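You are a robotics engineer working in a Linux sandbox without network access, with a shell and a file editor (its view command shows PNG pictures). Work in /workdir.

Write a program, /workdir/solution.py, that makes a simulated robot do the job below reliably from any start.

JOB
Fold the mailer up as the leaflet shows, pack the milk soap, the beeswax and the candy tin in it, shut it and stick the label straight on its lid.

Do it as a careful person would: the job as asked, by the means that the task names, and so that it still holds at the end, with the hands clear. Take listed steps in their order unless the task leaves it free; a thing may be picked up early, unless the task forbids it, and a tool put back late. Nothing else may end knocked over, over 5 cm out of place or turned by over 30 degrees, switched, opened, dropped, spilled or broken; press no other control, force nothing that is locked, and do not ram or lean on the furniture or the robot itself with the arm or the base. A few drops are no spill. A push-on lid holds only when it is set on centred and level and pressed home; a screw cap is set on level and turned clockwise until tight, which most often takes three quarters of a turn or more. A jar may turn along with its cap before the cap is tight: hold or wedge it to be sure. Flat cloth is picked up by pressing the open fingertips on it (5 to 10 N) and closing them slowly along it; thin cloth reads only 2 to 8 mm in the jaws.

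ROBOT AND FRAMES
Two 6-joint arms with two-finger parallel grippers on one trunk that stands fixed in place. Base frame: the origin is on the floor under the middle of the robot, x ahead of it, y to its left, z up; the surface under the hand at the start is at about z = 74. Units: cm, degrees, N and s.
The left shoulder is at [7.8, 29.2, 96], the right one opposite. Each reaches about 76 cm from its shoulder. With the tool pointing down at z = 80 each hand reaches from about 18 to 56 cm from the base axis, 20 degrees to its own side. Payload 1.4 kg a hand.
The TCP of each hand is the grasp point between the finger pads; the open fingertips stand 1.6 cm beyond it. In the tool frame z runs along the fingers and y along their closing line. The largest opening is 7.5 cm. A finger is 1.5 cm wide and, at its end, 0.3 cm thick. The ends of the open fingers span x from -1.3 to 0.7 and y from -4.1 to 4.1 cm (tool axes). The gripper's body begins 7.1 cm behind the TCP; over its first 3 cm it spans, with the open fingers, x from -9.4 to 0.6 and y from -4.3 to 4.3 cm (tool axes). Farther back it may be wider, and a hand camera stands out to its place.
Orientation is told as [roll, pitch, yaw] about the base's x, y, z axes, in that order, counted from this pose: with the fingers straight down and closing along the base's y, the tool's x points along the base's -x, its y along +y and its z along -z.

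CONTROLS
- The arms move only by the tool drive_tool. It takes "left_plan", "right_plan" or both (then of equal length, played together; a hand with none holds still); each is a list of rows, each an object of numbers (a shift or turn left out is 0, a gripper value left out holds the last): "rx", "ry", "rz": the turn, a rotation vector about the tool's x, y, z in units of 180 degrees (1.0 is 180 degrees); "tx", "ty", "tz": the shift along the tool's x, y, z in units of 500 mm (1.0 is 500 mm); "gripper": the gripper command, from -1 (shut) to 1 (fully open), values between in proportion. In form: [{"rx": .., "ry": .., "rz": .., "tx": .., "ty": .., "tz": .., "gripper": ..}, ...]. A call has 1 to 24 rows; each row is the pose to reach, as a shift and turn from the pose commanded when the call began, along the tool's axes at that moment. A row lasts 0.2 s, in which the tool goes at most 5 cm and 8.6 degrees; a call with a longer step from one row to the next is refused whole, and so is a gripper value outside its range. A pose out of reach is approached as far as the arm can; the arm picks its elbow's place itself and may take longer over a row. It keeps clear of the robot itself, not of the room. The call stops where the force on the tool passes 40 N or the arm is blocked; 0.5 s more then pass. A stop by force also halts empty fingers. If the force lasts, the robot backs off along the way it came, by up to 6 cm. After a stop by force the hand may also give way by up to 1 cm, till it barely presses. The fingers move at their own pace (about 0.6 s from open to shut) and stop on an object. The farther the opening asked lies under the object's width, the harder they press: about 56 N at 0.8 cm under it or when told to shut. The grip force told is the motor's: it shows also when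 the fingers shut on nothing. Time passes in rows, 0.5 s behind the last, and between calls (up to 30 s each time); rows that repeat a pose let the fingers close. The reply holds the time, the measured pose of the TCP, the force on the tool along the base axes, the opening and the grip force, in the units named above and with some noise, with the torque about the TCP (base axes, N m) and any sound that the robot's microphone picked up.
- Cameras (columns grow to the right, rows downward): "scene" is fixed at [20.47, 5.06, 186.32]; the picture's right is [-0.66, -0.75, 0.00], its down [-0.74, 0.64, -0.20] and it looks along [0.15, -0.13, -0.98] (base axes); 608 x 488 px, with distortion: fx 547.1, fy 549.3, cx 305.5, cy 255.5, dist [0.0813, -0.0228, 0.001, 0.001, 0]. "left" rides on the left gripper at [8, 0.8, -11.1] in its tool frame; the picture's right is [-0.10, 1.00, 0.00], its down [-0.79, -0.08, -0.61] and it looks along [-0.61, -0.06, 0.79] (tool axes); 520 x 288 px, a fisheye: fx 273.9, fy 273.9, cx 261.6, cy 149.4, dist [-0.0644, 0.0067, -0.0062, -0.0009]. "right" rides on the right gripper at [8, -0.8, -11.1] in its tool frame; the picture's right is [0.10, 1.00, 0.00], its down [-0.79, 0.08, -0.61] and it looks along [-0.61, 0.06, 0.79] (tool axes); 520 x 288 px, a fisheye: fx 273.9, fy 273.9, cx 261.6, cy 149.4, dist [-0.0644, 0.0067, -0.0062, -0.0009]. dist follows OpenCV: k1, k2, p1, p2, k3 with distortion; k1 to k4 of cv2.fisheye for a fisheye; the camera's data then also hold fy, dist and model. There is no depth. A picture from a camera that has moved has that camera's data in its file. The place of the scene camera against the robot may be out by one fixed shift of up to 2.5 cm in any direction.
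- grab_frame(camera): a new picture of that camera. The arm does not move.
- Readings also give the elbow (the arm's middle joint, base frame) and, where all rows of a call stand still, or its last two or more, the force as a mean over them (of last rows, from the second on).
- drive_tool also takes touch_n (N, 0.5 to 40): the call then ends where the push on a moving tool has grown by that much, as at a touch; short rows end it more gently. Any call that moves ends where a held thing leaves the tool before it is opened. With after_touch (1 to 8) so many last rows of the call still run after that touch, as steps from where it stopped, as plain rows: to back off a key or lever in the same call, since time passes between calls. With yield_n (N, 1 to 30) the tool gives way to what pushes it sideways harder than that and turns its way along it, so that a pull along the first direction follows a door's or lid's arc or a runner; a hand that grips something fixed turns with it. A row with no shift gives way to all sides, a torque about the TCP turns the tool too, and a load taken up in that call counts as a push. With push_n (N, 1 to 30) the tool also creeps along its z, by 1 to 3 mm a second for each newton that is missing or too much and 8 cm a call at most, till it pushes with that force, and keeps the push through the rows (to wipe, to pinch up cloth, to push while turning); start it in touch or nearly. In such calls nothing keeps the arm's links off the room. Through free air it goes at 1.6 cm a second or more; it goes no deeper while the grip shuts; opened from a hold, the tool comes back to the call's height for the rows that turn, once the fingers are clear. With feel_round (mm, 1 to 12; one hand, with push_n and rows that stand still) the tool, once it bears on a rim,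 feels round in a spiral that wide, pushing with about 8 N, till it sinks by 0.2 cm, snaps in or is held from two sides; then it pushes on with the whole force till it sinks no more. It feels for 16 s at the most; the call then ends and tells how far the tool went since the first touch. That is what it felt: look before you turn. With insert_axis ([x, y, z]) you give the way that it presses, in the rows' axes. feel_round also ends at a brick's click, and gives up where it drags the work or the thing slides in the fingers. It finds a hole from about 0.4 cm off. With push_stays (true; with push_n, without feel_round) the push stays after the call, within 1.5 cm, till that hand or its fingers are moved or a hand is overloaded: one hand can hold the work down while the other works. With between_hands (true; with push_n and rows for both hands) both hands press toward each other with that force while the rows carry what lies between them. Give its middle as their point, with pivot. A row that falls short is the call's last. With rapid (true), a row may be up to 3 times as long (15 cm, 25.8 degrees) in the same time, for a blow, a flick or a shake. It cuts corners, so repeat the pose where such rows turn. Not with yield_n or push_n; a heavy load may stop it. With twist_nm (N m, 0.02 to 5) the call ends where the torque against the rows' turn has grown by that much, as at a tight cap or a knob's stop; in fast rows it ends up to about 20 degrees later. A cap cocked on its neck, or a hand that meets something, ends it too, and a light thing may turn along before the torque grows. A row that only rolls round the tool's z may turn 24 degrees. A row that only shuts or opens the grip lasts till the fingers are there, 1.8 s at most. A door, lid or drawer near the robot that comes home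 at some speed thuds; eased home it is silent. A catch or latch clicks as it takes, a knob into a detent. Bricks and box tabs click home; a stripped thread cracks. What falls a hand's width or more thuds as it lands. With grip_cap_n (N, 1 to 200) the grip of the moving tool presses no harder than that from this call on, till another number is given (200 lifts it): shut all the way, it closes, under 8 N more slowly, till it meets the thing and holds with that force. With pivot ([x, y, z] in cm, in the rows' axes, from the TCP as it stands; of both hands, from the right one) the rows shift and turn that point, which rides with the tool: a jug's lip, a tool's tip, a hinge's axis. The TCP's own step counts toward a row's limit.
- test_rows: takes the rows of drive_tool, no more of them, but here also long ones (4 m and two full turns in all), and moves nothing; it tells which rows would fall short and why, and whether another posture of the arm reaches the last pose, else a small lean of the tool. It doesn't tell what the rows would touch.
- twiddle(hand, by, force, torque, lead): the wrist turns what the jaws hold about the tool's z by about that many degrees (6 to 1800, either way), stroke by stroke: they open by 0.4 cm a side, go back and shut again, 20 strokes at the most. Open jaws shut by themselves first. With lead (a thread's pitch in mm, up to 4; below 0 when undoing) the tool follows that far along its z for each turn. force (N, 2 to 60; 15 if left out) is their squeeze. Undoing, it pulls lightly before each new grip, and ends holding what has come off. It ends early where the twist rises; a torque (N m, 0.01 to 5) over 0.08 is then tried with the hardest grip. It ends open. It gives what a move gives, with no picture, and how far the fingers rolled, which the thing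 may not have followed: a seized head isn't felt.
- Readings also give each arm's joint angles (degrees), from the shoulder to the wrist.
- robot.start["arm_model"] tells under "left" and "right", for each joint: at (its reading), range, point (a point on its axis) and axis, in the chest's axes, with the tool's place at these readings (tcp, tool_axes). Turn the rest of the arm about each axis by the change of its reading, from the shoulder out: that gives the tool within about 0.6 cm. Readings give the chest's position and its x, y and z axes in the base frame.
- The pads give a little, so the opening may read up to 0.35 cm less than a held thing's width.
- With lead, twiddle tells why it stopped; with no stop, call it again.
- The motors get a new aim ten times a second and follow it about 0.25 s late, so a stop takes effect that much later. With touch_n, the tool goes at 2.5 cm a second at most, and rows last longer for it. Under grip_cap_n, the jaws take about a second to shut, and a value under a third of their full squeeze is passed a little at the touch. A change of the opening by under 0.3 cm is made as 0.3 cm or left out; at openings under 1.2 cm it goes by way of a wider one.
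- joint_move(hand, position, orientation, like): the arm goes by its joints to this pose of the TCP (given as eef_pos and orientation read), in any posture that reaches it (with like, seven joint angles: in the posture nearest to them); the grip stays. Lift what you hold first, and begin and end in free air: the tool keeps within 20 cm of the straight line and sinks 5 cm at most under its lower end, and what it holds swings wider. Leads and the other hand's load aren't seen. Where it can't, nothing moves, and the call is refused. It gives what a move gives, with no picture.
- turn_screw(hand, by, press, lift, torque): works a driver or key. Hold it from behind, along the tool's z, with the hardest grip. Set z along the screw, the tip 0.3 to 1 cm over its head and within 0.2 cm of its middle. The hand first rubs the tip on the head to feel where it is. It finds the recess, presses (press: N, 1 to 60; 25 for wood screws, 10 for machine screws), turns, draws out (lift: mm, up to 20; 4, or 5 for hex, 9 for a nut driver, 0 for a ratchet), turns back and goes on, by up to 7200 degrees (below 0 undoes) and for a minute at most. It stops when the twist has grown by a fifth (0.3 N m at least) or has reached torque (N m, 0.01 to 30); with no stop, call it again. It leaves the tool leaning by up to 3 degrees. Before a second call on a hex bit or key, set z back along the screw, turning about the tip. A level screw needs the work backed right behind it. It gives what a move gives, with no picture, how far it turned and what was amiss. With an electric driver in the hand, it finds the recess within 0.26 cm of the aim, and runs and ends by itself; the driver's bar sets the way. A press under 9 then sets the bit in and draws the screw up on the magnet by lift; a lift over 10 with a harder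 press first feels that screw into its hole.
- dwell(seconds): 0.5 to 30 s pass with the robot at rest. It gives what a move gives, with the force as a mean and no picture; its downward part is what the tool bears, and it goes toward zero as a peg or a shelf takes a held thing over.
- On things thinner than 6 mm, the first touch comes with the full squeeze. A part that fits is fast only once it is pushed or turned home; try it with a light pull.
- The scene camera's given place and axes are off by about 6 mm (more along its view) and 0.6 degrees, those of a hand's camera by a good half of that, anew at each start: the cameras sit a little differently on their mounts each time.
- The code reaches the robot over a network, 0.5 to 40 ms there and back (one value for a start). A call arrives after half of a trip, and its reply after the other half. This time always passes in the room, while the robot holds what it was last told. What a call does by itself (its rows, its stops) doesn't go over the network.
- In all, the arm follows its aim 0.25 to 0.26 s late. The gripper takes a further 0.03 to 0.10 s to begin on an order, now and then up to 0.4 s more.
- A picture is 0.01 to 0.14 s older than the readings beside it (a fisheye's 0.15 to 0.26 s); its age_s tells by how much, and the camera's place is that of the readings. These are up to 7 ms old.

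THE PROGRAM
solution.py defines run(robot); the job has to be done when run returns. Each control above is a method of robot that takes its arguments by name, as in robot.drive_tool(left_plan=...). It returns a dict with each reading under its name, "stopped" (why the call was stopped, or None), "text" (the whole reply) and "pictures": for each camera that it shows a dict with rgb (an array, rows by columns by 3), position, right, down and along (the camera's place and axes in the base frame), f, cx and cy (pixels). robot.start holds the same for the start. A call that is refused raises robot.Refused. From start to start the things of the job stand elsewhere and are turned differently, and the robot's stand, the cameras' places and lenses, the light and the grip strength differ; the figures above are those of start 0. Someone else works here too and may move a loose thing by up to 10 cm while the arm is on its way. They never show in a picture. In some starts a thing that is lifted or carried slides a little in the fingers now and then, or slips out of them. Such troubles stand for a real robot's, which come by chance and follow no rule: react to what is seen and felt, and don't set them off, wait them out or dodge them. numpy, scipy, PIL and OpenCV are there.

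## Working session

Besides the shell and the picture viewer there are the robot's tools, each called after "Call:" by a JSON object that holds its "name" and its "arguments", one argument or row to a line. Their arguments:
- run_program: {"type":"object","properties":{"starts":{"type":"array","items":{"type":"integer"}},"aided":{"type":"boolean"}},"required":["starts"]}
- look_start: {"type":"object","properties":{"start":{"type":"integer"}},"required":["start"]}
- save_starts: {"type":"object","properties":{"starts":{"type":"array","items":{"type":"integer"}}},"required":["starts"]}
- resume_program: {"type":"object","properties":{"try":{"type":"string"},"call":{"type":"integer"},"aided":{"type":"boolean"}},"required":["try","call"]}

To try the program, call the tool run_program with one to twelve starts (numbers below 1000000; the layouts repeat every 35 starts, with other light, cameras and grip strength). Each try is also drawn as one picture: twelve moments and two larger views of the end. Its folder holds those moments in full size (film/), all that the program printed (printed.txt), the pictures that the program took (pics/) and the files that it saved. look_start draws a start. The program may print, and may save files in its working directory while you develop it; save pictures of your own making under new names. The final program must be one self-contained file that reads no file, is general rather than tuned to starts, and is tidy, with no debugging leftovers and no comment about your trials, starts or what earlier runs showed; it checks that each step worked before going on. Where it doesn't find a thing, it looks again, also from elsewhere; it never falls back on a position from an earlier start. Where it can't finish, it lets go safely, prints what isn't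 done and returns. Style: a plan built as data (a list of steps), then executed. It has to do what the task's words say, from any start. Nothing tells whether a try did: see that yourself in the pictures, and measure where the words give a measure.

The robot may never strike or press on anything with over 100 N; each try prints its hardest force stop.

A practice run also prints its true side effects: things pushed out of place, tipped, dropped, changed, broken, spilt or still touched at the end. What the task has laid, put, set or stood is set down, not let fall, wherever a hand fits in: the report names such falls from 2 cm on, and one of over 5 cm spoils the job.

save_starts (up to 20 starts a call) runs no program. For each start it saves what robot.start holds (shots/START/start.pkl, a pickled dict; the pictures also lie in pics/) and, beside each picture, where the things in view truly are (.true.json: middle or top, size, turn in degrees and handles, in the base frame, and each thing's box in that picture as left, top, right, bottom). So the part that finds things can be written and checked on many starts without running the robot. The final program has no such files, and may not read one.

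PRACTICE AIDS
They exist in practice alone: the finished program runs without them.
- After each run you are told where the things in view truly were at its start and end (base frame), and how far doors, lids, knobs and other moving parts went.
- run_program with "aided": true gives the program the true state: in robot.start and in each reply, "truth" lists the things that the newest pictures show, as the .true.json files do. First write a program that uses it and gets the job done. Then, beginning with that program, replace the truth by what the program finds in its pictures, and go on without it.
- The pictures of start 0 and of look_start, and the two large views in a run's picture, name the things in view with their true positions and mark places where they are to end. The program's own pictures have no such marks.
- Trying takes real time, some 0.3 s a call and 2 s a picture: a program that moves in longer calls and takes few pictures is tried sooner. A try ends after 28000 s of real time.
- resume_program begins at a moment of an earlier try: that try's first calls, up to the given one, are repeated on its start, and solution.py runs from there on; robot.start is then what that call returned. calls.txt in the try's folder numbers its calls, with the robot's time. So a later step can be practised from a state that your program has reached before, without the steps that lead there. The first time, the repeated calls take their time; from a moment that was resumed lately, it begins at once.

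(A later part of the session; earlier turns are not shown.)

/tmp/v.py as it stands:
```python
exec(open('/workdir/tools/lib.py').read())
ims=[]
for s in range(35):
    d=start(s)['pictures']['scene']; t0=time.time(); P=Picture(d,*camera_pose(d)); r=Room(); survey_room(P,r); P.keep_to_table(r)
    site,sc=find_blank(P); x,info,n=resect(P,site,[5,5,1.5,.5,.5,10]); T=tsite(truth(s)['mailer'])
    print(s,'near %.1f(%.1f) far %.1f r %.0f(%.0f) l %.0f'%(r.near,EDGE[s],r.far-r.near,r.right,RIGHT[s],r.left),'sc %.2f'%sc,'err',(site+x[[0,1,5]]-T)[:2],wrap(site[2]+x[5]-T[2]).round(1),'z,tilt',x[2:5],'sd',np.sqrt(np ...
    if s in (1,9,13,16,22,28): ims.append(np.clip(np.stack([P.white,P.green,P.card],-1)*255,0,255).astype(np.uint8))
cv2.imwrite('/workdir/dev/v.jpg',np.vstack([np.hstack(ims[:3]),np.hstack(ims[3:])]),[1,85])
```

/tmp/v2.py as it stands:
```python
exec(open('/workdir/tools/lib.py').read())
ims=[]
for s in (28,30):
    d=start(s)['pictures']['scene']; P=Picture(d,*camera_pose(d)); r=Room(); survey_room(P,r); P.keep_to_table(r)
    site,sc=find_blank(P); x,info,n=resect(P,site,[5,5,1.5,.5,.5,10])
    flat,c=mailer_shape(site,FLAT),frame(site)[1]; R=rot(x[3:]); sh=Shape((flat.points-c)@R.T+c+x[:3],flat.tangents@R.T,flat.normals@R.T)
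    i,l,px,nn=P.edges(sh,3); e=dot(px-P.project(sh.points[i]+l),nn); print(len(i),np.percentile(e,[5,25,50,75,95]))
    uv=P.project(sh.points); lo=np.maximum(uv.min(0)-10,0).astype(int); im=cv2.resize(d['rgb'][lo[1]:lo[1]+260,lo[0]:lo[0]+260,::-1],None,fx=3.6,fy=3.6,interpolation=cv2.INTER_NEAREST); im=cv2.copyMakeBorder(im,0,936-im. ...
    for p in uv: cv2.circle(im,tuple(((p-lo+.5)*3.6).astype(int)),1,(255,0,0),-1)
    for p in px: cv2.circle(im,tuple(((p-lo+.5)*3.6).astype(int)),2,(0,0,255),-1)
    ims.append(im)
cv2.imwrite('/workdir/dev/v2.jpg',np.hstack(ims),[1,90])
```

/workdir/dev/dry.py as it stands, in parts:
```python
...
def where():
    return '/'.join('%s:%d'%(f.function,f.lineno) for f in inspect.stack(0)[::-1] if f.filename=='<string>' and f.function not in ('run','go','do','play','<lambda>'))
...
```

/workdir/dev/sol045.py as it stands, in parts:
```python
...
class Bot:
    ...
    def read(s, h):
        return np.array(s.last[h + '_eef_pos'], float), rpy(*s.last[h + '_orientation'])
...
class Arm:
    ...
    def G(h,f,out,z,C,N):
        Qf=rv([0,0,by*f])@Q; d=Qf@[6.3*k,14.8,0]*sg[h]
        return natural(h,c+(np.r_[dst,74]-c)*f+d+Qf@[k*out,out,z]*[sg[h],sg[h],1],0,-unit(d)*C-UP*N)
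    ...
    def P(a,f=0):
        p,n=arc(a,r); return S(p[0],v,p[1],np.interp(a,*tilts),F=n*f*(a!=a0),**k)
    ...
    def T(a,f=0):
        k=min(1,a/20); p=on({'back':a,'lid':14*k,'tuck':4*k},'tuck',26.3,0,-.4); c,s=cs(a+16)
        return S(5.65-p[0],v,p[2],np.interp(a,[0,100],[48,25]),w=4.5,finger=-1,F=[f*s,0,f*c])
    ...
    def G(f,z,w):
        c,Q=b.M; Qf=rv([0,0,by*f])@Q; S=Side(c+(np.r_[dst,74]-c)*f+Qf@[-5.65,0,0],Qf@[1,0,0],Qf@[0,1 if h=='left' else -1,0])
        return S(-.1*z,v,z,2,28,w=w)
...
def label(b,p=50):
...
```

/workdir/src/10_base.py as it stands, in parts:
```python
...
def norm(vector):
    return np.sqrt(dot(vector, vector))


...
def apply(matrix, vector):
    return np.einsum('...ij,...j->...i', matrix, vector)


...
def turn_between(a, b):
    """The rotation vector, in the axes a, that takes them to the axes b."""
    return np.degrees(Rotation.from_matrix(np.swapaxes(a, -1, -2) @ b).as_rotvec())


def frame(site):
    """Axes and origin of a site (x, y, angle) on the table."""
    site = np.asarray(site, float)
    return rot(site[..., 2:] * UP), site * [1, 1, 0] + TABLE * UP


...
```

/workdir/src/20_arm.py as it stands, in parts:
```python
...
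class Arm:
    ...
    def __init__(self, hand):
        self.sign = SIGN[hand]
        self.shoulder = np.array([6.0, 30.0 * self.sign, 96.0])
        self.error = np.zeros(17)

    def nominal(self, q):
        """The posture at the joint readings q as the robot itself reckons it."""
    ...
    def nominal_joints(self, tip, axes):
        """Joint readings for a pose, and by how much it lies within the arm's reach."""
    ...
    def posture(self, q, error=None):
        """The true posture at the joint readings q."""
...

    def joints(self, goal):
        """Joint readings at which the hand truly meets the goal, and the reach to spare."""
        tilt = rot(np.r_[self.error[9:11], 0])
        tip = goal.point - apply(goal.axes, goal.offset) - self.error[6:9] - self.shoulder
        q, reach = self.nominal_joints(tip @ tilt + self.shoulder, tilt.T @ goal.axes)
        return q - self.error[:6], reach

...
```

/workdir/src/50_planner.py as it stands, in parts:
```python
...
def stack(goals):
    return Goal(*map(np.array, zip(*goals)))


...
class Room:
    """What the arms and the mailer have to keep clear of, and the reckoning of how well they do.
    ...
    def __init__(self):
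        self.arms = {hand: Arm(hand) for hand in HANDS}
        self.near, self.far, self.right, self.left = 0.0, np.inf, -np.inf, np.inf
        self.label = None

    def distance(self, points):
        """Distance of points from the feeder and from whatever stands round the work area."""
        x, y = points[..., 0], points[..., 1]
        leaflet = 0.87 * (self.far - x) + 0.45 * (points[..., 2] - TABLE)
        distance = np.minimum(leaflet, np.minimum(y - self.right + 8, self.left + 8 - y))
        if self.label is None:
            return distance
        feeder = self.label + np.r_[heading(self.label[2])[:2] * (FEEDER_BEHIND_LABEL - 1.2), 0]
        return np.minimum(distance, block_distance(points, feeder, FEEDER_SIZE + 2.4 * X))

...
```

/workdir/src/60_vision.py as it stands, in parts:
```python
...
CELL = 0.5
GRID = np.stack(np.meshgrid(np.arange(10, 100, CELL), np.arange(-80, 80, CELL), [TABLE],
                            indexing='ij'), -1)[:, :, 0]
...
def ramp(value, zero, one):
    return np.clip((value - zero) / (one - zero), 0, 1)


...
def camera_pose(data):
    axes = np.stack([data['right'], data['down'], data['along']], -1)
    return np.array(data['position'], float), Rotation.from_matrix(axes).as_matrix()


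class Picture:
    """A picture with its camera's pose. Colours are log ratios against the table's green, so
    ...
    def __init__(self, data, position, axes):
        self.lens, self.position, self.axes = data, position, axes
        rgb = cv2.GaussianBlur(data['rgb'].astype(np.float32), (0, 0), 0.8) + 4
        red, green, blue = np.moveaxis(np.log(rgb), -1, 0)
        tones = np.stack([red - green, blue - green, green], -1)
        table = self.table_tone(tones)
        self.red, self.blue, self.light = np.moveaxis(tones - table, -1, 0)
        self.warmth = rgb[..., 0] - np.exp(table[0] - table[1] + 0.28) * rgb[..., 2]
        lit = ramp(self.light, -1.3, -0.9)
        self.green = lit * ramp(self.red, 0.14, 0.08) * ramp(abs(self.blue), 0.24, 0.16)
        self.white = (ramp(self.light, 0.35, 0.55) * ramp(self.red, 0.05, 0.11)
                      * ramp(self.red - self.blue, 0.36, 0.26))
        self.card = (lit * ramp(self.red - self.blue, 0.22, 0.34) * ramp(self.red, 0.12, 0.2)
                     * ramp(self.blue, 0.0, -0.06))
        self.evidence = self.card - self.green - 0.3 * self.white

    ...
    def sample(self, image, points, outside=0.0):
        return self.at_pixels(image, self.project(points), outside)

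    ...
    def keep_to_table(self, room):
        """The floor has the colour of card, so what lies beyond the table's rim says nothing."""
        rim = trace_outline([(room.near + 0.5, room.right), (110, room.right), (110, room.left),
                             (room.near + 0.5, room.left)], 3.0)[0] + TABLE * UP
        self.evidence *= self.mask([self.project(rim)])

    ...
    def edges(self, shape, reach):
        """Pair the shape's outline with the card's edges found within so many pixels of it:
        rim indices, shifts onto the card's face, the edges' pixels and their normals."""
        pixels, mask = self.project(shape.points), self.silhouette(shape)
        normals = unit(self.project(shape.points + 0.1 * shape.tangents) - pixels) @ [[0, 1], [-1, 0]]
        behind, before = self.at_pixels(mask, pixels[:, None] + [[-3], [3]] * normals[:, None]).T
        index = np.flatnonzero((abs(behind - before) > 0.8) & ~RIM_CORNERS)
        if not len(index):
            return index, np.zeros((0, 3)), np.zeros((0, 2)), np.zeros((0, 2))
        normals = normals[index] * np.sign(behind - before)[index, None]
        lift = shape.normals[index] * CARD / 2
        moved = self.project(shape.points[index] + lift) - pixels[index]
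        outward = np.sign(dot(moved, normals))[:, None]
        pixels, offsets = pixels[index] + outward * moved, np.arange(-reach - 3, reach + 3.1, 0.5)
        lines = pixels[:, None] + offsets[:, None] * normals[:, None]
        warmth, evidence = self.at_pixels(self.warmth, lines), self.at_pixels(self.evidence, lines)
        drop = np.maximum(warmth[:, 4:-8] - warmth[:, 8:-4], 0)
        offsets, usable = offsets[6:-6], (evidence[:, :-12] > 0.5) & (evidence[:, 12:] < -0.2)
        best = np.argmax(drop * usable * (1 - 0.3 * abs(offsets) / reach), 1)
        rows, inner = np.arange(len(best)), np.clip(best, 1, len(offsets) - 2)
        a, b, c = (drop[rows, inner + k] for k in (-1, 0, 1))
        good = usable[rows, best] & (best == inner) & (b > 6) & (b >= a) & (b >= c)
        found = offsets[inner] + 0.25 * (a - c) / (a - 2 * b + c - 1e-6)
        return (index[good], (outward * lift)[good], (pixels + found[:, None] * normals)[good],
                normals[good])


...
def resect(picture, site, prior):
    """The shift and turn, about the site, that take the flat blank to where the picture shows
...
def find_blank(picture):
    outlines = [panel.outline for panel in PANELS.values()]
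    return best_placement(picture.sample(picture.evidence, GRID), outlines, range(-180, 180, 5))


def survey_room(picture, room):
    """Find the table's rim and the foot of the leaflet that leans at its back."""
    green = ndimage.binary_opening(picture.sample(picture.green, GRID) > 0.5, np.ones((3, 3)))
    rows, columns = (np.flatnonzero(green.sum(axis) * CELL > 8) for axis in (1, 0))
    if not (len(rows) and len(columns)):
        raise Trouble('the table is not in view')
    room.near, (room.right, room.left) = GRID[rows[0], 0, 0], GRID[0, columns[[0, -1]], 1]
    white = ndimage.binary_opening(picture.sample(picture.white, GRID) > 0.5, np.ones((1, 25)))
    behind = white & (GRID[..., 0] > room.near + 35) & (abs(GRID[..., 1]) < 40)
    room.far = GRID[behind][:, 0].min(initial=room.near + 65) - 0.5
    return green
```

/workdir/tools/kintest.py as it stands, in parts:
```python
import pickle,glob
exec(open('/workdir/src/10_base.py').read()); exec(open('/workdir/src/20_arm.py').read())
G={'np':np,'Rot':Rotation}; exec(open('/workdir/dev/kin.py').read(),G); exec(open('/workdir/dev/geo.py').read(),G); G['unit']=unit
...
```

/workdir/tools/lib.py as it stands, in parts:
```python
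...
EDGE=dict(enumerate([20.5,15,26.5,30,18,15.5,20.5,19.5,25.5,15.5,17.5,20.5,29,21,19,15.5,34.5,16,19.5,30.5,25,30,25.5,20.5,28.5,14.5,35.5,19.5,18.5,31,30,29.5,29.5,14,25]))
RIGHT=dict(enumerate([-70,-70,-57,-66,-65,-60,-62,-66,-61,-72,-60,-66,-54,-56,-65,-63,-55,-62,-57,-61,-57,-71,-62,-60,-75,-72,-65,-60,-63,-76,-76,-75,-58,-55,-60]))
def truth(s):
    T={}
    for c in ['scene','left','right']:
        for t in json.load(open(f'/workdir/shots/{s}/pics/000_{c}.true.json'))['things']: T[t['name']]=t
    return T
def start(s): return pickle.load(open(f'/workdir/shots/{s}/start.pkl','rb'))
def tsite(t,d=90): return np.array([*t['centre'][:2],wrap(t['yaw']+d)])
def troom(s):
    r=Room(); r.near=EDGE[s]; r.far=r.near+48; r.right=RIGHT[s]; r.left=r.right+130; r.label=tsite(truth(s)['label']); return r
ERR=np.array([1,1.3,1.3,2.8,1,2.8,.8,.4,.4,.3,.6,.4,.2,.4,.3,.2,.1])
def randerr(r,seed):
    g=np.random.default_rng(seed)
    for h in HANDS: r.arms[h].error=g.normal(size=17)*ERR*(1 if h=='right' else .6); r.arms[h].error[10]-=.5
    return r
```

View /workdir/dev/v2.jpg

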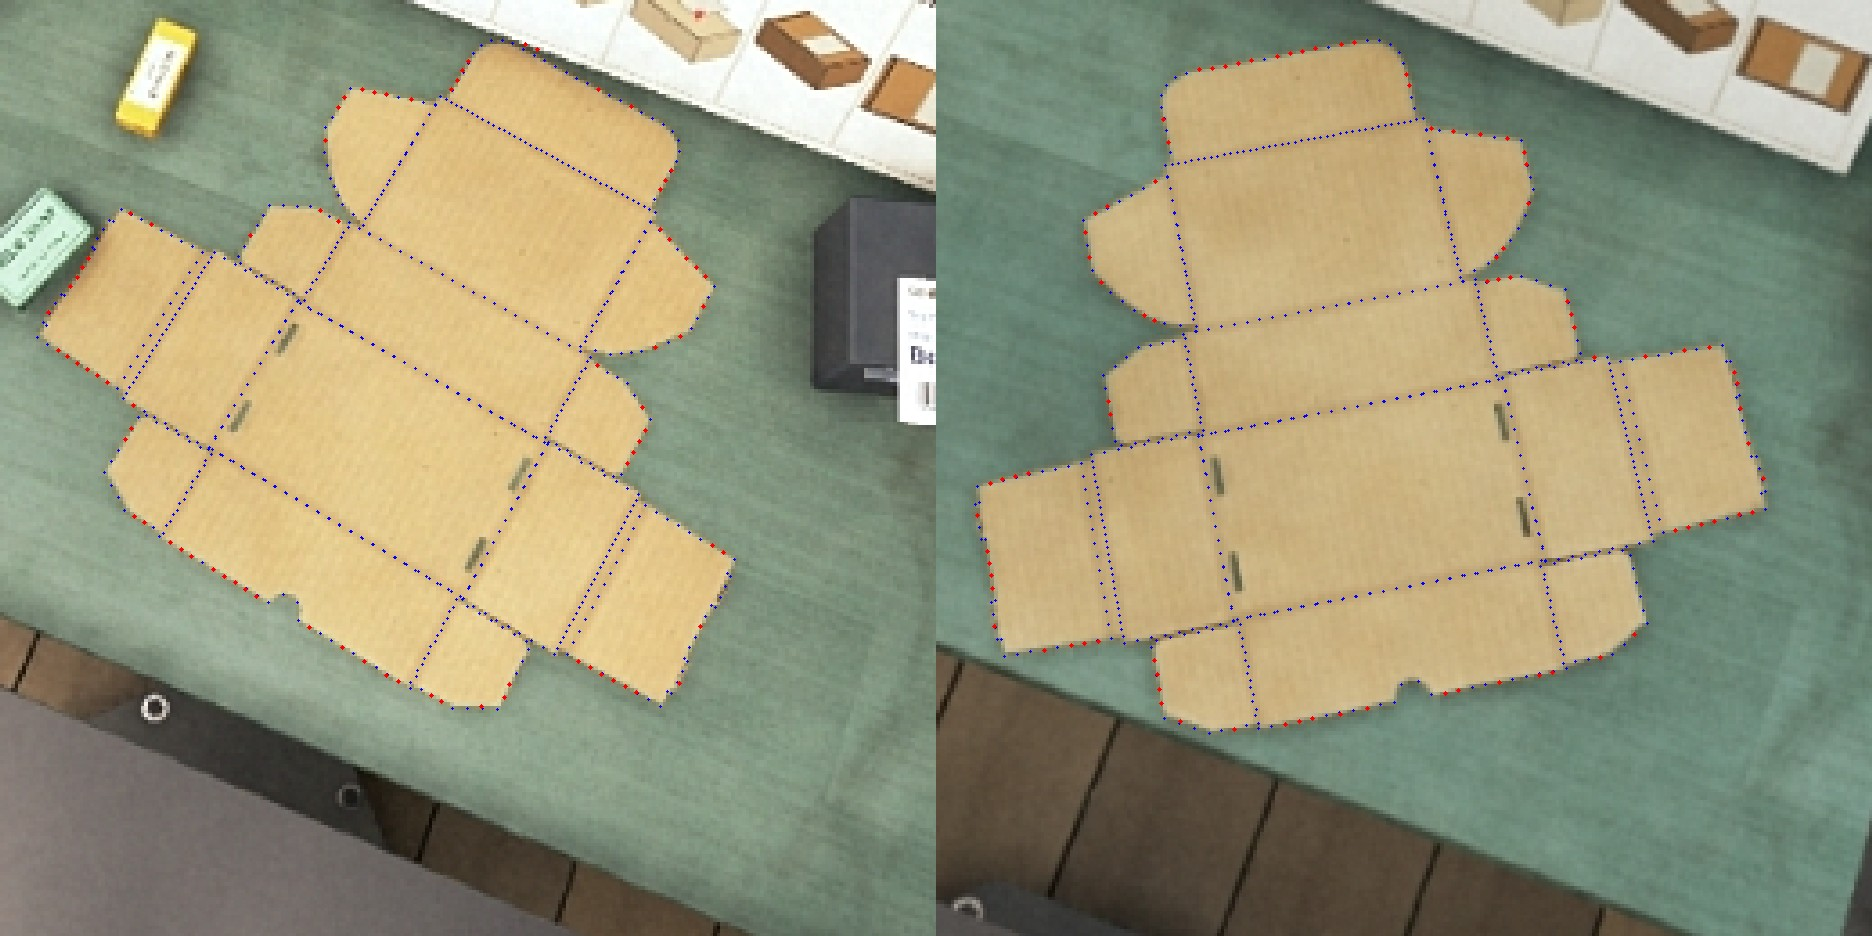

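```bash
cd /workdir; python3 - <<'EOF'
p='src/60_vision.py'; s=open(p).read()
old=s[s.index("        drop = np.maximum(warmth"):s.index("        return (index[good]")]
new="""        drop = warmth[:, 3:-7] - warmth[:, 7:-3]
        a, b, c, offsets = drop[:, :-2], drop[:, 1:-1], drop[:, 2:], offsets[6:-6]
        peak = (b > 6) & (b > a) & (b >= c) & (evidence[:, :-12] > 0.5) & (evidence[:, 12:] < -0.2)
        best = np.arange(len(b)), np.argmax(b * peak * (1 - 0.3 * abs(offsets) / reach), 1)
        a, b, c, good = a[best], b[best], c[best], peak[best]
        found = offsets[best[1]] + 0.25 * (a - c) / np.minimum(a - 2 * b + c, -1e-6)
"""
s=s.replace(old,new); open(p,'w').write(s)
EOF
python3 /tmp/v2.py; cat > /tmp/v3.py <<'EOF'
exec(open('/workdir/tools/lib.py').read())
ims=[]
for s in range(35):
    d=start(s)['pictures']['scene']; P=Picture(d,*camera_pose(d)); T=truth(s); yc=RIGHT[s]+60
    x=EDGE[s]+49+np.arange(.5,3,.3); G=np.stack(np.meshgrid(x,np.arange(yc-12,yc+12,.5),[74.],indexing='ij'),-1)[:,:,0]; G[...,2]+=(G[...,0]-x[0]+.5)*1.7
    f=lambda G:np.array([np.nanmedian(P.sample(c,G,np.nan)) for c in (P.red,P.blue,P.light)])
    L=np.array(T['label']['centre'])+np.array([[[a,b,0] for a in np.arange(-2,2,.3)] for b in np.arange(-2,2,.3)])
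    print(s,'leaflet',f(G),'label',f(L),'max',d['rgb'].reshape(-1,3).max(0))
    if s in (9,18,19,21,30,15): ims.append(np.vstack([d['rgb'][...,::-1],np.clip(np.stack([P.white,P.green,P.card],-1)*255,0,255).astype(np.uint8)]))
cv2.imwrite('/workdir/dev/v.jpg',cv2.resize(np.hstack(ims),None,fx=.52,fy=.52),[1,85])
EOF
python3 /tmp/v3.py
```

```text
149 [-0.47 -0.14  0.06  0.25  0.83]
149 [-0.37 -0.16  0.02  0.23  0.42]
0 leaflet [0.23 0.03 0.54] label [0.18 0.16 0.64] max [255 255 255]
1 leaflet [0.24 0.02 0.63] label [0.2  0.11 0.7 ] max [234 237 237]
2 leaflet [0.24 0.04 0.58] label [0.23 0.1  0.53] max [255 255 255]
3 leaflet [ 0.21 -0.    0.32] label [0.16 0.13 0.46] max [255 255 255]
4 leaflet [0.2  0.03 0.69] label [0.17 0.08 0.8 ] max [255 255 255]
5 leaflet [ 0.31 -0.06  0.34] label [0.19 0.09 0.77] max [255 255 255]
6 leaflet [0.23 0.02 0.68] label [0.19 0.09 0.83] max [255 255 255]
7 leaflet [0.23 0.06 0.4 ] label [0.17 0.17 0.51] max [255 255 255]
8 leaflet [0.17 0.09 0.55] label [0.17 0.12 0.48] max [255 255 255]
9 leaflet [0.2  0.05 0.49] label [0.14 0.16 0.59] max [255 255 255]
10 leaflet [ 0.23 -0.02  0.36] label [0.18 0.11 0.61] max [247 255 255]
11 leaflet [0.25 0.02 0.56] label [0.25 0.13 0.57] max [255 255 255]
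12 leaflet [0.24 0.   0.55] label [0.17 0.13 0.71] max [255 248 255]
13 leaflet [0.19 0.07 0.79] label [0.18 0.12 0.68] max [255 255 255]
14 leaflet [ 0.31 -0.06  0.2 ] label [0.2  0.09 0.53] max [255 255 255]
15 leaflet [ 0.24 -0.02  0.51] label [0.18 0.13 0.74] max [255 255 255]
16 leaflet [ 0.26 -0.    0.29] label [0.18 0.11 0.54] max [255 255 255]
17 leaflet [0.22 0.01 0.6 ] label [0.15 0.16 0.65] max [251 239 236]
18 leaflet [0.23 0.09 0.43] label [0.23 0.15 0.44] max [255 255 255]
19 leaflet [ 0.23 -0.03  0.33] label [0.1  0.19 0.53] max [255 255 255]
20 leaflet [0.22 0.05 0.56] label [0.19 0.15 0.66] max [255 251 255]
21 leaflet [0.26 0.03 0.33] label [0.24 0.09 0.37] max [255 255 255]
22 leaflet [0.2  0.06 0.63] label [ 0.2   0.09 -0.27] max [255 255 255]
23 leaflet [ 0.28 -0.03  0.41] label [0.15 0.13 0.71] max [255 247 246]
24 leaflet [0.21 0.04 0.46] label [0.19 0.1  0.49] max [255 255 255]
25 leaflet [0.18 0.07 0.77] label [0.15 0.17 0.78] max [255 254 254]
26 leaflet [ 0.31 -0.07  0.28] label [0.2  0.08 0.59] max [242 239 242]
27 leaflet [ 0.3  -0.05  0.31] label [0.19 0.12 0.68] max [252 255 255]
28 leaflet [0.12 0.14 0.54] label [0.13 0.17 0.54] max [255 255 255]
29 leaflet [0.2  0.11 0.46] label [0.2  0.15 0.43] max [255 255 255]
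30 leaflet [0.22 0.06 0.38] label [0.18 0.14 0.46] max [248 249 248]
31 leaflet [0.19 0.05 0.55] label [0.14 0.15 0.63] max [255 255 255]
32 leaflet [0.2  0.07 0.59] label [0.19 0.15 0.47] max [255 252 255]
33 leaflet [0.19 0.07 0.69] label [0.17 0.14 0.76] max [255 255 255]
34 leaflet [0.15 0.14 0.72] label [0.13 0.21 0.69] max [255 255 251]
```

View /workdir/dev/v.jpg

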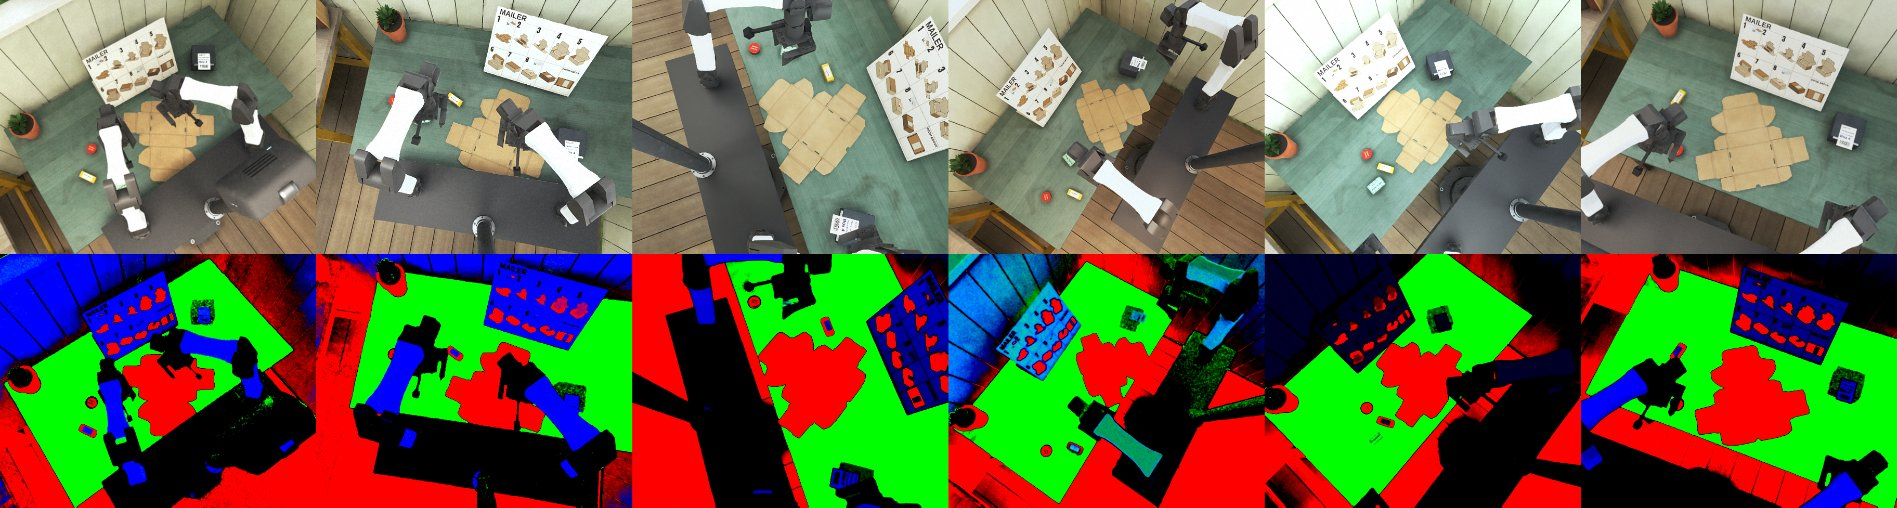

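```bash
cd /workdir; python3 - <<'EOF'
p='src/60_vision.py'; s=open(p).read()
old=s[s.index("        lit = ramp("):s.index("        self.evidence = self.card")]
new="""        lit, grey = ramp(self.light, -1.3, -0.9), ramp(self.red + self.blue, 0.12, 0.2)
        brown = self.red - self.blue
        self.green = lit * (1 - grey) * ramp(self.red, 0.16, 0.1) * ramp(self.blue, -0.26, -0.18)
        self.white = grey * ramp(self.light, 0.12, 0.28) * ramp(brown, 0.42, 0.32)
        self.card = (lit * ramp(brown, 0.24, 0.36) * ramp(self.red, 0.12, 0.2)
                     * ramp(self.blue, 0.0, -0.06))
"""
s=s.replace(old,new); open(p,'w').write(s)
EOF
sed -i 's/\[5,5,1.5,.5,.5,10\]/[5,5,2.5,.5,.5,10]/' /tmp/v.py; python3 /tmp/v.py | awk '{print}' | cut -c1-150 | sed 's/ \+/ /g'; python3 - <<'EOF'
import pickle
m,am,log=pickle.load(open('/workdir/runs/006_start27/log.pkl','rb')); print(len(log),log[1][1].keys(),log[1][2].keys(),log[1][2]['position'],log[1][2]['right'])
s=pickle.load(open('/workdir/shots/3/start.pkl','rb')); print(s.keys(), s['pictures']['left'].keys())
EOF
head -5 runs/045_start28/calls.txt | cut -c1-300; grep -n grab runs/045_start28/calls.txt | head -2 | cut -c1-400
```

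```text
0 near 20.5(20.5) far 45.0 r -70(-70) l 58 sc 0.64 err [0.57 0.1 ] -0.3 z,tilt [ 1.46 0.05 -0.09] sd [0.21 0.44 0.4 ] 90 0.3s
1 near 15.0(15.0) far 47.5 r -70(-70) l 60 sc 0.84 err [-0.23 -0.04] -0.0 z,tilt [ 1.19 0.05 -0.1 ] sd [0.36 0.42 0.4 ] 87 0.3s
2 near 26.5(26.5) far 48.0 r -56(-57) l 70 sc 0.69 err [ 0.95 -1.46] -0.1 z,tilt [ 3.04 -0.14 -0.22] sd [0.27 0.43 0.36] 105 0.3s
3 near 30.5(30.0) far 46.5 r -66(-66) l 66 sc 0.78 err [ 0.25 -0.25] -0.1 z,tilt [2.08 0.06 0.11] sd [0.21 0.44 0.41] 117 0.3s
4 near 18.0(18.0) far 48.0 r -66(-65) l 64 sc 0.92 err [1.32 0.46] -0.4 z,tilt [ 1.37 0.06 -0.27] sd [0.14 0.33 0.29] 124 0.3s
5 near 16.0(15.5) far 45.0 r -58(-60) l 68 sc 0.52 err [-1.51 0.63] -0.3 z,tilt [1.06 0.2 0.13] sd [0.19 0.4 0.38] 102 0.3s
6 near 20.0(20.5) far 49.0 r -61(-62) l 59 sc 0.62 err [-0.2 -0.34] 0.7 z,tilt [ 1. -0.08 -0. ] sd [0.2 0.43 0.36] 101 0.3s
7 near 19.5(19.5) far 45.5 r -66(-66) l 64 sc 0.70 err [-0.52 -0.71] -0.2 z,tilt [1.42 0.05 0.03] sd [0.26 0.43 0.41] 94 0.3s
8 near 25.5(25.5) far 49.5 r -61(-61) l 70 sc 0.81 err [ 0.19 -0.03] 0.5 z,tilt [ 1.97 -0.07 -0.1 ] sd [0.25 0.46 0.42] 118 0.3s
9 near 15.0(15.5) far 35.0 r -72(-72) l 60 sc 0.83 err [ 0.37 -0.71] 0.8 z,tilt [ 2.11 -0.28 -0.13] sd [0.28 0.42 0.39] 98 0.4s
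10 near 17.5(17.5) far 47.0 r -48(-60) l 53 sc 0.63 err [ 0.6 -0.24] 0.8 z,tilt [1.31 0.12 0.13] sd [0.22 0.34 0.36] 105 0.3s
11 near 20.5(20.5) far 46.5 r -65(-66) l 53 sc 0.96 err [0.46 0.08] -0.2 z,tilt [1.57 0.36 0.07] sd [0.17 0.26 0.32] 134 0.3s
12 near 29.0(29.0) far 46.5 r -54(-54) l 76 sc 0.89 err [-1.02 1.22] -0.3 z,tilt [ 1.35 0.13 -0.1 ] sd [0.25 0.44 0.41] 107 0.3s
13 near 21.0(21.0) far 48.0 r -53(-56) l 72 sc 0.76 err [0.75 0.46] 0.0 z,tilt [ 1.75 -0.05 -0.32] sd [0.22 0.42 0.41] 113 0.3s
14 near 19.0(19.0) far 46.5 r -66(-65) l 64 sc 0.94 err [-1.19 -0.1 ] -0.4 z,tilt [ 0.92 -0.08 0.19] sd [0.2 0.38 0.42] 133 0.3s
15 near 15.5(15.5) far 43.0 r -62(-63) l 64 sc 0.67 err [-0.2 -0.16] 0.8 z,tilt [0.17 0.05 0.11] sd [0.21 0.46 0.38] 95 0.3s
16 near 34.5(34.5) far 47.0 r -55(-55) l 76 sc 0.71 err [-0.84 0.86] -0.4 z,tilt [2.26 0.11 0.18] sd [0.31 0.44 0.36] 117 0.3s
17 near 16.0(16.0) far 45.0 r -62(-62) l 52 sc 0.71 err [ 0.93 -1.5 ] -0.1 z,tilt [ 1.45 -0.09 -0.18] sd [0.21 0.45 0.36] 104 0.4s
18 near 19.5(19.5) far 49.0 r -55(-57) l 67 sc 0.96 err [-0.71 -1.05] -0.0 z,tilt [2.67 0.08 0.07] sd [0.18 0.37 0.3 ] 140 0.3s
19 near 30.5(30.5) far 45.0 r -62(-61) l 69 sc 0.94 err [ 0.17 -0.66] -0.0 z,tilt [ 1.16 -0.22 0.16] sd [0.27 0.42 0.36] 123 0.3s
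20 near 25.0(25.0) far 49.0 r -56(-57) l 72 sc 0.75 err [-0.16 0.66] -0.3 z,tilt [ 1.39 -0.01 0.21] sd [0.17 0.41 0.33] 125 0.3s
21 near 30.0(30.0) far 47.0 r -70(-71) l 60 sc 0.90 err [0.33 0.42] -0.1 z,tilt [ 0.46 0.3 -0.3 ] sd [0.22 0.38 0.37] 131 0.3s
22 near 25.5(25.5) far 48.0 r -62(-62) l 71 sc 0.83 err [0.42 0.32] 0.1 z,tilt [2.64 0.16 0. ] sd [0.29 0.4 0.39] 104 0.3s
23 near 20.5(20.5) far 46.0 r -60(-60) l 70 sc 0.93 err [0.27 0.03] -0.3 z,tilt [ 0.59 0.2 -0.34] sd [0.22 0.4 0.3 ] 119 0.3s
24 near 28.5(28.5) far 47.0 r -74(-75) l 54 sc 0.59 err [-1.53 -1.16] -0.2 z,tilt [ 2.24 -0.08 -0.03] sd [0.35 0.46 0.46] 75 0.3s
25 near 16.0(14.5) far 47.0 r -72(-72) l 58 sc 0.77 err [-0.76 -0.7 ] 0.0 z,tilt [ 2.4 0.14 -0.02] sd [0.19 0.44 0.34] 98 0.3s
26 near 35.5(35.5) far 45.5 r -64(-65) l 58 sc 0.90 err [0.21 1.11] -0.1 z,tilt [1.12 0.11 0.06] sd [0.27 0.37 0.34] 104 0.3s
27 near 20.0(19.5) far 45.0 r -60(-60) l 70 sc 0.97 err [-0.37 -0.4 ] 1.0 z,tilt [ 0.93 -0.23 0.03] sd [0.17 0.41 0.33] 135 0.3s
28 near 18.5(18.5) far 49.5 r -62(-63) l 62 sc 0.97 err [-1.69 0.52] 0.2 z,tilt [1.9 0.12 0.13] sd [0.18 0.42 0.35] 145 0.3s
29 near 31.0(31.0) far 49.5 r -76(-76) l 56 sc 0.82 err [0.48 0.22] 0.3 z,tilt [ 2.13 0.13 -0.14] sd [0.36 0.41 0.43] 92 0.3s
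30 near 30.0(30.0) far 47.5 r -76(-76) l 54 sc 0.97 err [-0.17 -1.24] -0.5 z,tilt [ 1.53 0.07 -0.02] sd [0.23 0.37 0.36] 149 0.3s
31 near 29.5(29.5) far 47.0 r -76(-75) l 48 sc 0.95 err [-0.7 0.1] -0.3 z,tilt [1.23 0.23 0.17] sd [0.19 0.29 0.34] 139 0.3s
32 near 30.0(29.5) far 47.5 r -58(-58) l 72 sc 0.66 err [-0.36 2.32] 0.7 z,tilt [ 1.44 0.42 -0.04] sd [0.49 0.35 0.29] 91 0.3s
33 near 14.0(14.0) far 49.0 r -56(-55) l 72 sc 0.62 err [-1.12 0.19] 0.4 z,tilt [1.67 0.09 0.03] sd [0.22 0.46 0.39] 94 0.3s
34 near 24.5(25.0) far 49.0 r -56(-60) l 76 sc 0.79 err [-0.05 0.22] 0.5 z,tilt [1.62 0.05 0.02] sd [0.23 0.47 0.42] 109 0.3s
35 dict_keys(['stopped', 'text', 'time', 'left_eef_pos', 'left_orientation', 'left_contact_force', 'left_torque', 'left_grip_width', 'left_gripper_force', 'left_joint angles', 'left_elbow', 'right_eef_pos', 'right_orientation', 'right_contact_force', 'right_torque', 'right_grip_width', 'right_gripper_force', 'right_joint angles', 'right_elbow', "left joints allow a turn about the tool's z of", "right joints allow a turn about the tool's z of", 'chest position', 'chest axes']) dict_keys(['position', 'right', 'down', 'along', 'f', 'cx', 'cy', 'fy', 'dist', 'model', 'age_s', 'rgb']) [ 16.94  48.42 109.25] [0.0933 0.9956 0.0088]
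dict_keys(['stopped', 'text', 'time', 'left_eef_pos', 'left_orientation', 'left_contact_force', 'left_torque', 'left_grip_width', 'left_gripper_force', 'left_joint angles', 'left_elbow', 'right_eef_pos', 'right_orientation', 'right_contact_force', 'right_torque', 'right_grip_width', 'right_gripper_force', 'right_joint angles', 'right_elbow', 'chest position', 'chest axes', 'pictures', 'arm_model']) dict_keys(['position', 'right', 'down', 'along', 'f', 'cx', 'cy', 'fy', 'dist', 'model', 'age_s', 'rgb'])
1 1.4 s drive_tool
2 1.4 s grab_frame
3 4.3 s drive_tool
4 6.6 s drive_tool
5 12.0 s drive_tool
2:2 1.4 s grab_frame
10:10 17.3 s grab_frame
```

```bash
cd /workdir; cat > /tmp/v4.py <<'EOF'
exec(open('/workdir/tools/lib.py').read())
ims=[]
for s in (0,5,15,17,27,1,25,33):
    d=start(s)['pictures']['scene']; P=Picture(d,*camera_pose(d)); r=Room(); survey_room(P,r)
    o=P.sample(d['rgb'],GRID)[::-1,::-1,::-1].astype(np.uint8); o=cv2.resize(o,None,fx=1.5,fy=1.5)
    for x,c in ((r.far,(0,0,255)),(r.near+48,(255,0,0))): yy=int((100-x)*3); cv2.line(o,(0,yy),(480,yy),c)
    cv2.putText(o,str(s),(8,18),0,.6,(0,0,255),2); ims.append(o)
cv2.imwrite('/workdir/dev/v.jpg',np.vstack([np.hstack(ims[:4]),np.hstack(ims[4:])]),[1,88])
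EOF
python3 /tmp/v4.py
```

```text
(no output)
```

View /workdir/dev/v.jpg

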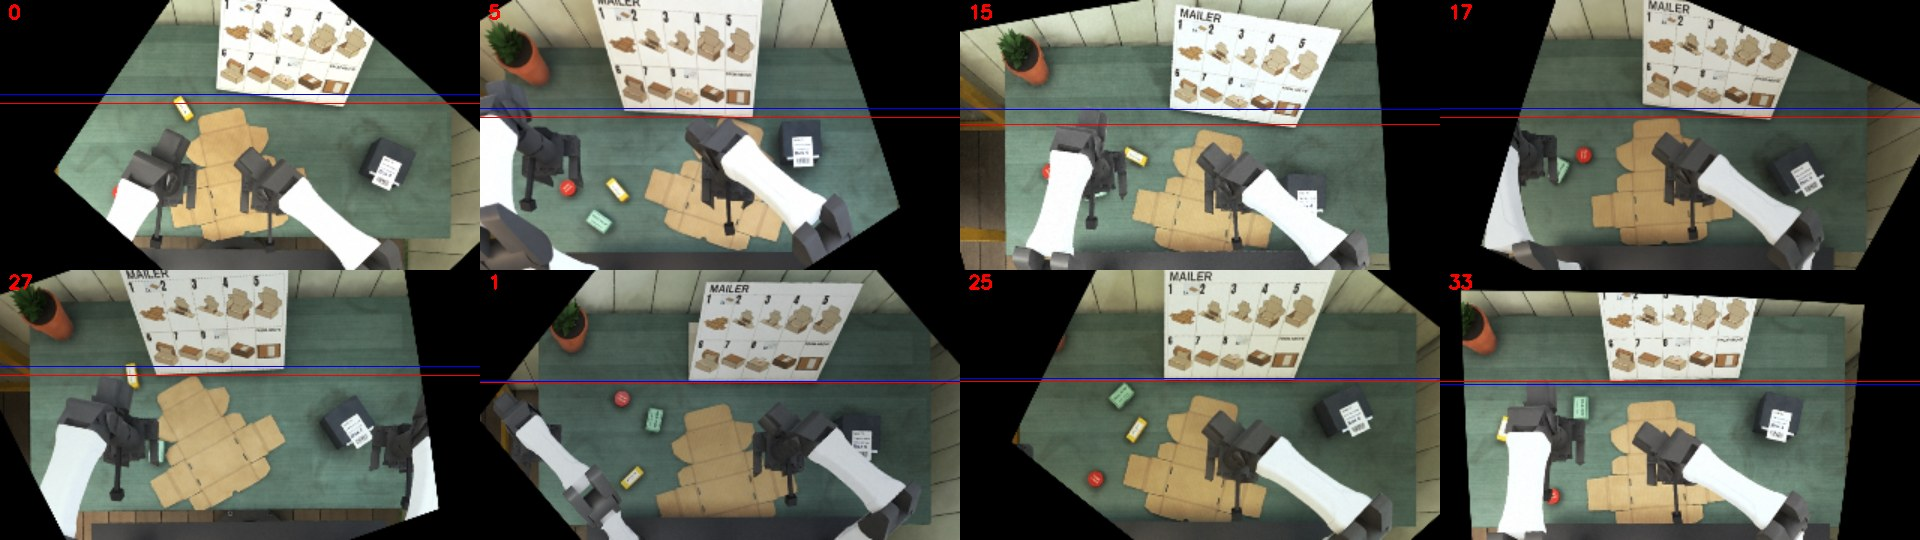

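```bash
cd /workdir; python3 - <<'EOF'
p='src/60_vision.py'; s=open(p).read()
old=s[s.index("    white = ndimage.binary_opening"):s.index("    return green")]
new="""    white = ndimage.binary_opening(picture.sample(picture.white, GRID) > 0.5, np.ones((2, 9)))
    white &= (GRID[..., 0] > room.near + 38) & (GRID[..., 0] < room.near + 60)
    patches, count = ndimage.label(ndimage.binary_closing(white, np.ones((5, 5))))
    if count:
        patch = patches == 1 + np.bincount(patches.ravel())[1:].argmax()
        x, y = np.where(patch, GRID[..., 0], np.inf).min(0), GRID[0, :, 1]
        x, y = x[x < x.min() + 8] - CELL / 2, y[x < x.min() + 8]
        line = fit(lambda k: np.median(x) + k[0] + k[1] * (y - y.mean()) - x, [5, 1], 0.4)[0]
        room.leaflet = np.array([np.median(x) + line[0], y.mean(), line[1]])
"""
s=s.replace(old,new)
s+='''

# A hand camera's sight of the flat blank: the joint readings, the blank's place and turn in the
# camera's axes, its middle in the room, and the weights of a miss.
Sight = namedtuple('Sight', 'q place turn centre weights')
ERROR_SPREAD = [1.5, 2, 2, 4, 2, 4, 1.5, 1.5, 1, 1, 1] + 3 * [0.5] + 3 * [0.4]


def sight_of_blank(picture, q, site):
    x, information, agreeing = resect(picture, site, 3 * [3] + 3 * [6])
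    if agreeing < 50:
        return None
    centre = frame(site)[1]
    spread = np.linalg.inv(information) + np.diag(3 * [0.1 ** 2] + 3 * [0.2 ** 2])
    return Sight(q, (centre + x[:3] - picture.position) @ picture.axes, picture.axes.T @ rot(x[3:]),
                 centre, np.linalg.inv(np.linalg.cholesky(spread)))


def calibrate(arm, sights):
    """Set the arm's error from its sights; gives how many of them bear it out."""
    q, place, turn, centre, weights = map(np.array, zip(*sights))

    def misses(error):
        position, axes = arm.camera(q, error)
        return apply(weights, np.c_[position + apply(axes, place) - centre,
                                    turn_between(np.eye(3), axes @ turn)])

    for scale in (np.inf, 6, 2.5):
        arm.error = fit(lambda error: misses(error).ravel(), ERROR_SPREAD, scale, arm.error, 3)[0]
    return int(np.sum(norm(misses(arm.error)) < 5))
'''
open(p,'w').write(s)
p='src/20_arm.py'; s=open(p).read()
s=s.replace("""        self.error = np.zeros(17)
""","""        self.error = np.zeros(17)
        self.seat, self.seat_axes = ZERO, np.eye(3)
""")
s=s.replace("""    def joints(self, goal):""","""    def camera(self, q, error=None):
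        \"\"\"The true place and axes of the hand's camera.\"\"\"
        error = self.error if error is None else error
        tip, axes = self.posture(q, error)[:2]
        return tip + axes @ (self.seat + error[11:14]), axes @ rot(error[14:]) @ self.seat_axes

    def camera_joints(self, position, axes):
        \"\"\"The joint readings behind the pose that the robot gives for the camera.\"\"\"
        axes = axes @ self.seat_axes.T
        return self.nominal_joints(position - axes @ self.seat, axes)[0]

    def joints(self, goal):""")
open(p,'w').write(s)
p='src/50_planner.py'; s=open(p).read()
s=s.replace("""        self.near, self.far, self.right, self.left = 0.0, np.inf, -np.inf, np.inf
        self.label = None
""","""        self.near, self.right, self.left = 0.0, -80.0, 80.0
        self.leaflet = np.array([200.0, 0, 0])   # the middle of its foot, and the foot's slope
        self.label = None
""")
old=s[s.index('        """Distance of points from the feeder'):s.index("        if self.label is None")]
new='''        """Distance of points from the feeder, the leaning leaflet and the walls."""
        x, y, z = np.moveaxis(points - [*self.leaflet[:2], TABLE], -1, 0)
        leaflet = np.maximum(0.87 * (self.leaflet[2] * y - x) + 0.45 * z, abs(y) - 23)
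        distance = np.minimum(leaflet, 68 - abs(points[..., 1]))
'''
s=s.replace(old,new)
open(p,'w').write(s)
p='tools/lib.py'; s=open(p).read()
old=s[s.index("def troom"):s.index("ERR=")]
new='''def troom(s):
    r=Room(); d=start(s)['pictures']['scene']; r.green=survey_room(Picture(d,*camera_pose(d)),r); r.label=tsite(truth(s)['label']); return r
def reading(L,h):
    axes=Rotation.from_euler('xyz',L[h+'_orientation'],degrees=True).as_matrix()@LEVEL; return np.array(L[h+'_eef_pos'])+1.6*axes[:,2],axes
def seat(arm,h,s):
    S=start(s); tip,axes=reading(S,h); p,R=camera_pose(S['pictures'][h]); arm.seat,arm.seat_axes=(p-tip)@axes,axes.T@R
'''
s=s.replace(old,new); open(p,'w').write(s)
EOF
cat > /tmp/c.py <<'EOF'
exec(open('/workdir/tools/lib.py').read())
print([(s,*(troom(s).leaflet-[EDGE[s],RIGHT[s],0]).round(2).tolist()) for s in range(35)])
for s in (28,27,2):
    m,am,log=pickle.load(open(f'/workdir/runs/006_start{s}/log.pkl','rb')); r=troom(s)
    d=log[0][2]; P=Picture(d,*camera_pose(d)); P.keep_to_table(r); site,sc=find_blank(P); x,info,n=resect(P,site,[5,5,2.5,.5,.5,10]); site=site+x[[0,1,5]]; print(s,site-tsite(m),n)
    for h in HANDS:
        arm=r.arms[h]; seat(arm,h,s); S=[]; t=time.time(); o=[]
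        for hh,L,d in log[1:]:
            if hh!=h: continue
            q=arm.camera_joints(*camera_pose(d))
            try: P=Picture(d,*arm.camera(q))
            except Trouble: o.append('T'); continue
            P.keep_to_table(r); si=sight_of_blank(P,q,site)
            if si: S.append(si); o.append(calibrate(arm,S))
            else: o.append('-')
        q,place,turn,centre,W=map(np.array,zip(*S)); p,A=arm.camera(q); e=np.c_[p+apply(A,place)-centre,turn_between(np.eye(3),A@turn)]
        print(h,o,'%.1fs'%(time.time()-t),arm.error,'\n  rms',np.sqrt((e**2).mean(0)),'chi',norm(apply(W,e)).round(1))
EOF
python3 /tmp/c.py
```

```text
[(0, 46.39, 54.75, 0.13), (1, 47.75, 58.25, -0.0), (2, 48.56, 53.25, -0.02), (3, 47.2, 47.75, 0.02), (4, 48.42, 66.0, 0.02), (5, 54.97, 70.25, 0.05), (6, 48.76, 54.75, 0.0), (7, 46.8, 64.5, -0.12), (8, 49.54, 54.0, 0.02), (9, 48.2, 58.75, 0.03), (10, 47.17, 45.75, -0.01), (11, 47.79, 61.25, 0.11), (12, 47.17, 64.75, -0.03), (13, 48.49, 51.25, 0.02), (14, 47.06, 70.5, 0.04), (15, 44.61, 49.75, 0.15), (16, 47.5, 63.25, 0.02), (17, 54.2, 49.75, 0.12), (18, 49.42, 55.75, 0.03), (19, 45.79, 61.75, -0.03), (20, 49.13, 53.25, -0.01), (21, 47.58, 66.0, 0.05), (22, 48.91, 50.0, 0.06), (23, 54.4, 57.5, 0.07), (24, 47.59, 64.5, -0.04), (25, 48.75, 61.5, -0.0), (26, 46.4, 59.25, 0.06), (27, 46.31, 66.75, -0.05), (28, 49.65, 53.25, 0.01), (29, 49.75, 60.5, -0.0), (30, 48.12, 62.25, 0.03), (31, 47.56, 61.0, -0.02), (32, 48.79, 64.0, -0.05), (33, 49.37, 56.25, -0.02), (34, 48.75, 65.5, -0.0)]
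28 [-1.7   0.51  0.2 ] 145
left [1, 2, 3, 4, 5, 6, 7, 8, 9, 10, 11, 12, 13, 14, 15, 16, 17] 1.4s [ 0.37  0.57  0.43 -1.98  0.37  0.99 -2.02  0.64  0.09  0.09 -0.67 -0.23 -0.25  0.13 -0.36  0.05  0.02] 
  rms [0.08 0.08 0.08 0.2  0.3  0.2 ] chi [1.7 1.2 1.7 1.2 1.6 2.4 1.  2.6 2.7 2.4 1.3 2.6 2.3 2.1 1.7 1.8 1.8]
right [1, 2, 3, 4, 5, 6, 7, 8, 9, 10, 11, 12, 13, 14, 15, '-', 16] 1.3s [-0.44 -0.59  1.19 -5.07 -1.15 -2.91 -3.53  0.74  0.21 -0.26 -0.25  0.18 -0.25 -0.06  0.2   0.05  0.  ] 
  rms [0.1  0.07 0.1  0.13 0.22 0.17] chi [1.1 3.5 1.6 1.5 2.2 1.4 2.2 2.3 1.4 2.1 1.4 1.3 1.5 1.  1.  1.9]
27 [-0.38 -0.42  0.95] 140
left [1, 2, 3, 4, 5, 6, 7, 8, 9, 10, 11, 12, 13, 14, 15, 16, 17] 1.4s [-0.6  -0.46  1.54 -0.16 -0.35  0.54 -0.06 -0.74 -0.16  0.39 -0.31  0.32  0.02 -0.73  0.22 -0.34 -0.01] 
  rms [0.1  0.09 0.08 0.23 0.26 0.23] chi [1.8 1.6 1.9 2.1 1.8 1.2 1.6 2.  2.3 1.6 1.8 0.7 1.7 1.6 2.5 1.3 1.9]
right [1, 2, 3, 4, 5, 6, 7, 8, 9, 10, 10, 10, 11, 12, 13, 14, 15] 1.4s [ 0.63  0.64 -0.7  -2.17  0.16  4.52 -1.22 -1.16 -0.26 -0.2  -0.4  -0.4   0.19  0.02 -0.4  -0.26  0.02] 
  rms [0.61 0.39 0.43 0.6  0.92 0.19] chi [ 1.7  1.7  1.5  1.1  3.6  1.   1.   1.6  2.   1.8 32.5 19.8  0.7  2.4  1.5  1.8  0.7]
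2 [ 0.93 -1.45 -0.14] 135
left [1, 2, 3, 4, 5, 6, 7, 8, 9, 10, 11, 12, 13, 14, 15, 16, '-'] 1.4s [-0.45  0.89  0.47 -0.75 -0.12 -0.72  0.72 -1.72 -0.01  0.07 -1.   -0.59 -0.11  0.25  0.09 -0.09  0.02] 
  rms [0.1  0.07 0.11 0.19 0.14 0.22] chi [0.8 1.7 4.5 0.9 1.2 1.1 1.9 2.2 1.4 1.5 1.5 0.7 1.7 1.8 1.4 2.9]
right [1, 2, 3, 4, 5, 6, 7, 8, 8, 9, 10, 11, 12, 13, 14, 15, 16] 1.4s [ 0.33 -0.25  0.31 -1.53 -0.35  1.67  0.45 -1.94 -0.4  -0.03 -0.35 -0.17  0.25  0.33 -0.13  0.08 -0.02] 
  rms [0.48 0.26 0.31 0.5  0.92 0.18] chi [ 1.   2.7  1.7  1.7  1.   2.3  1.5  1.8 31.   1.5  1.2  0.4  0.6  0.9  1.   2.2  1.1]
```

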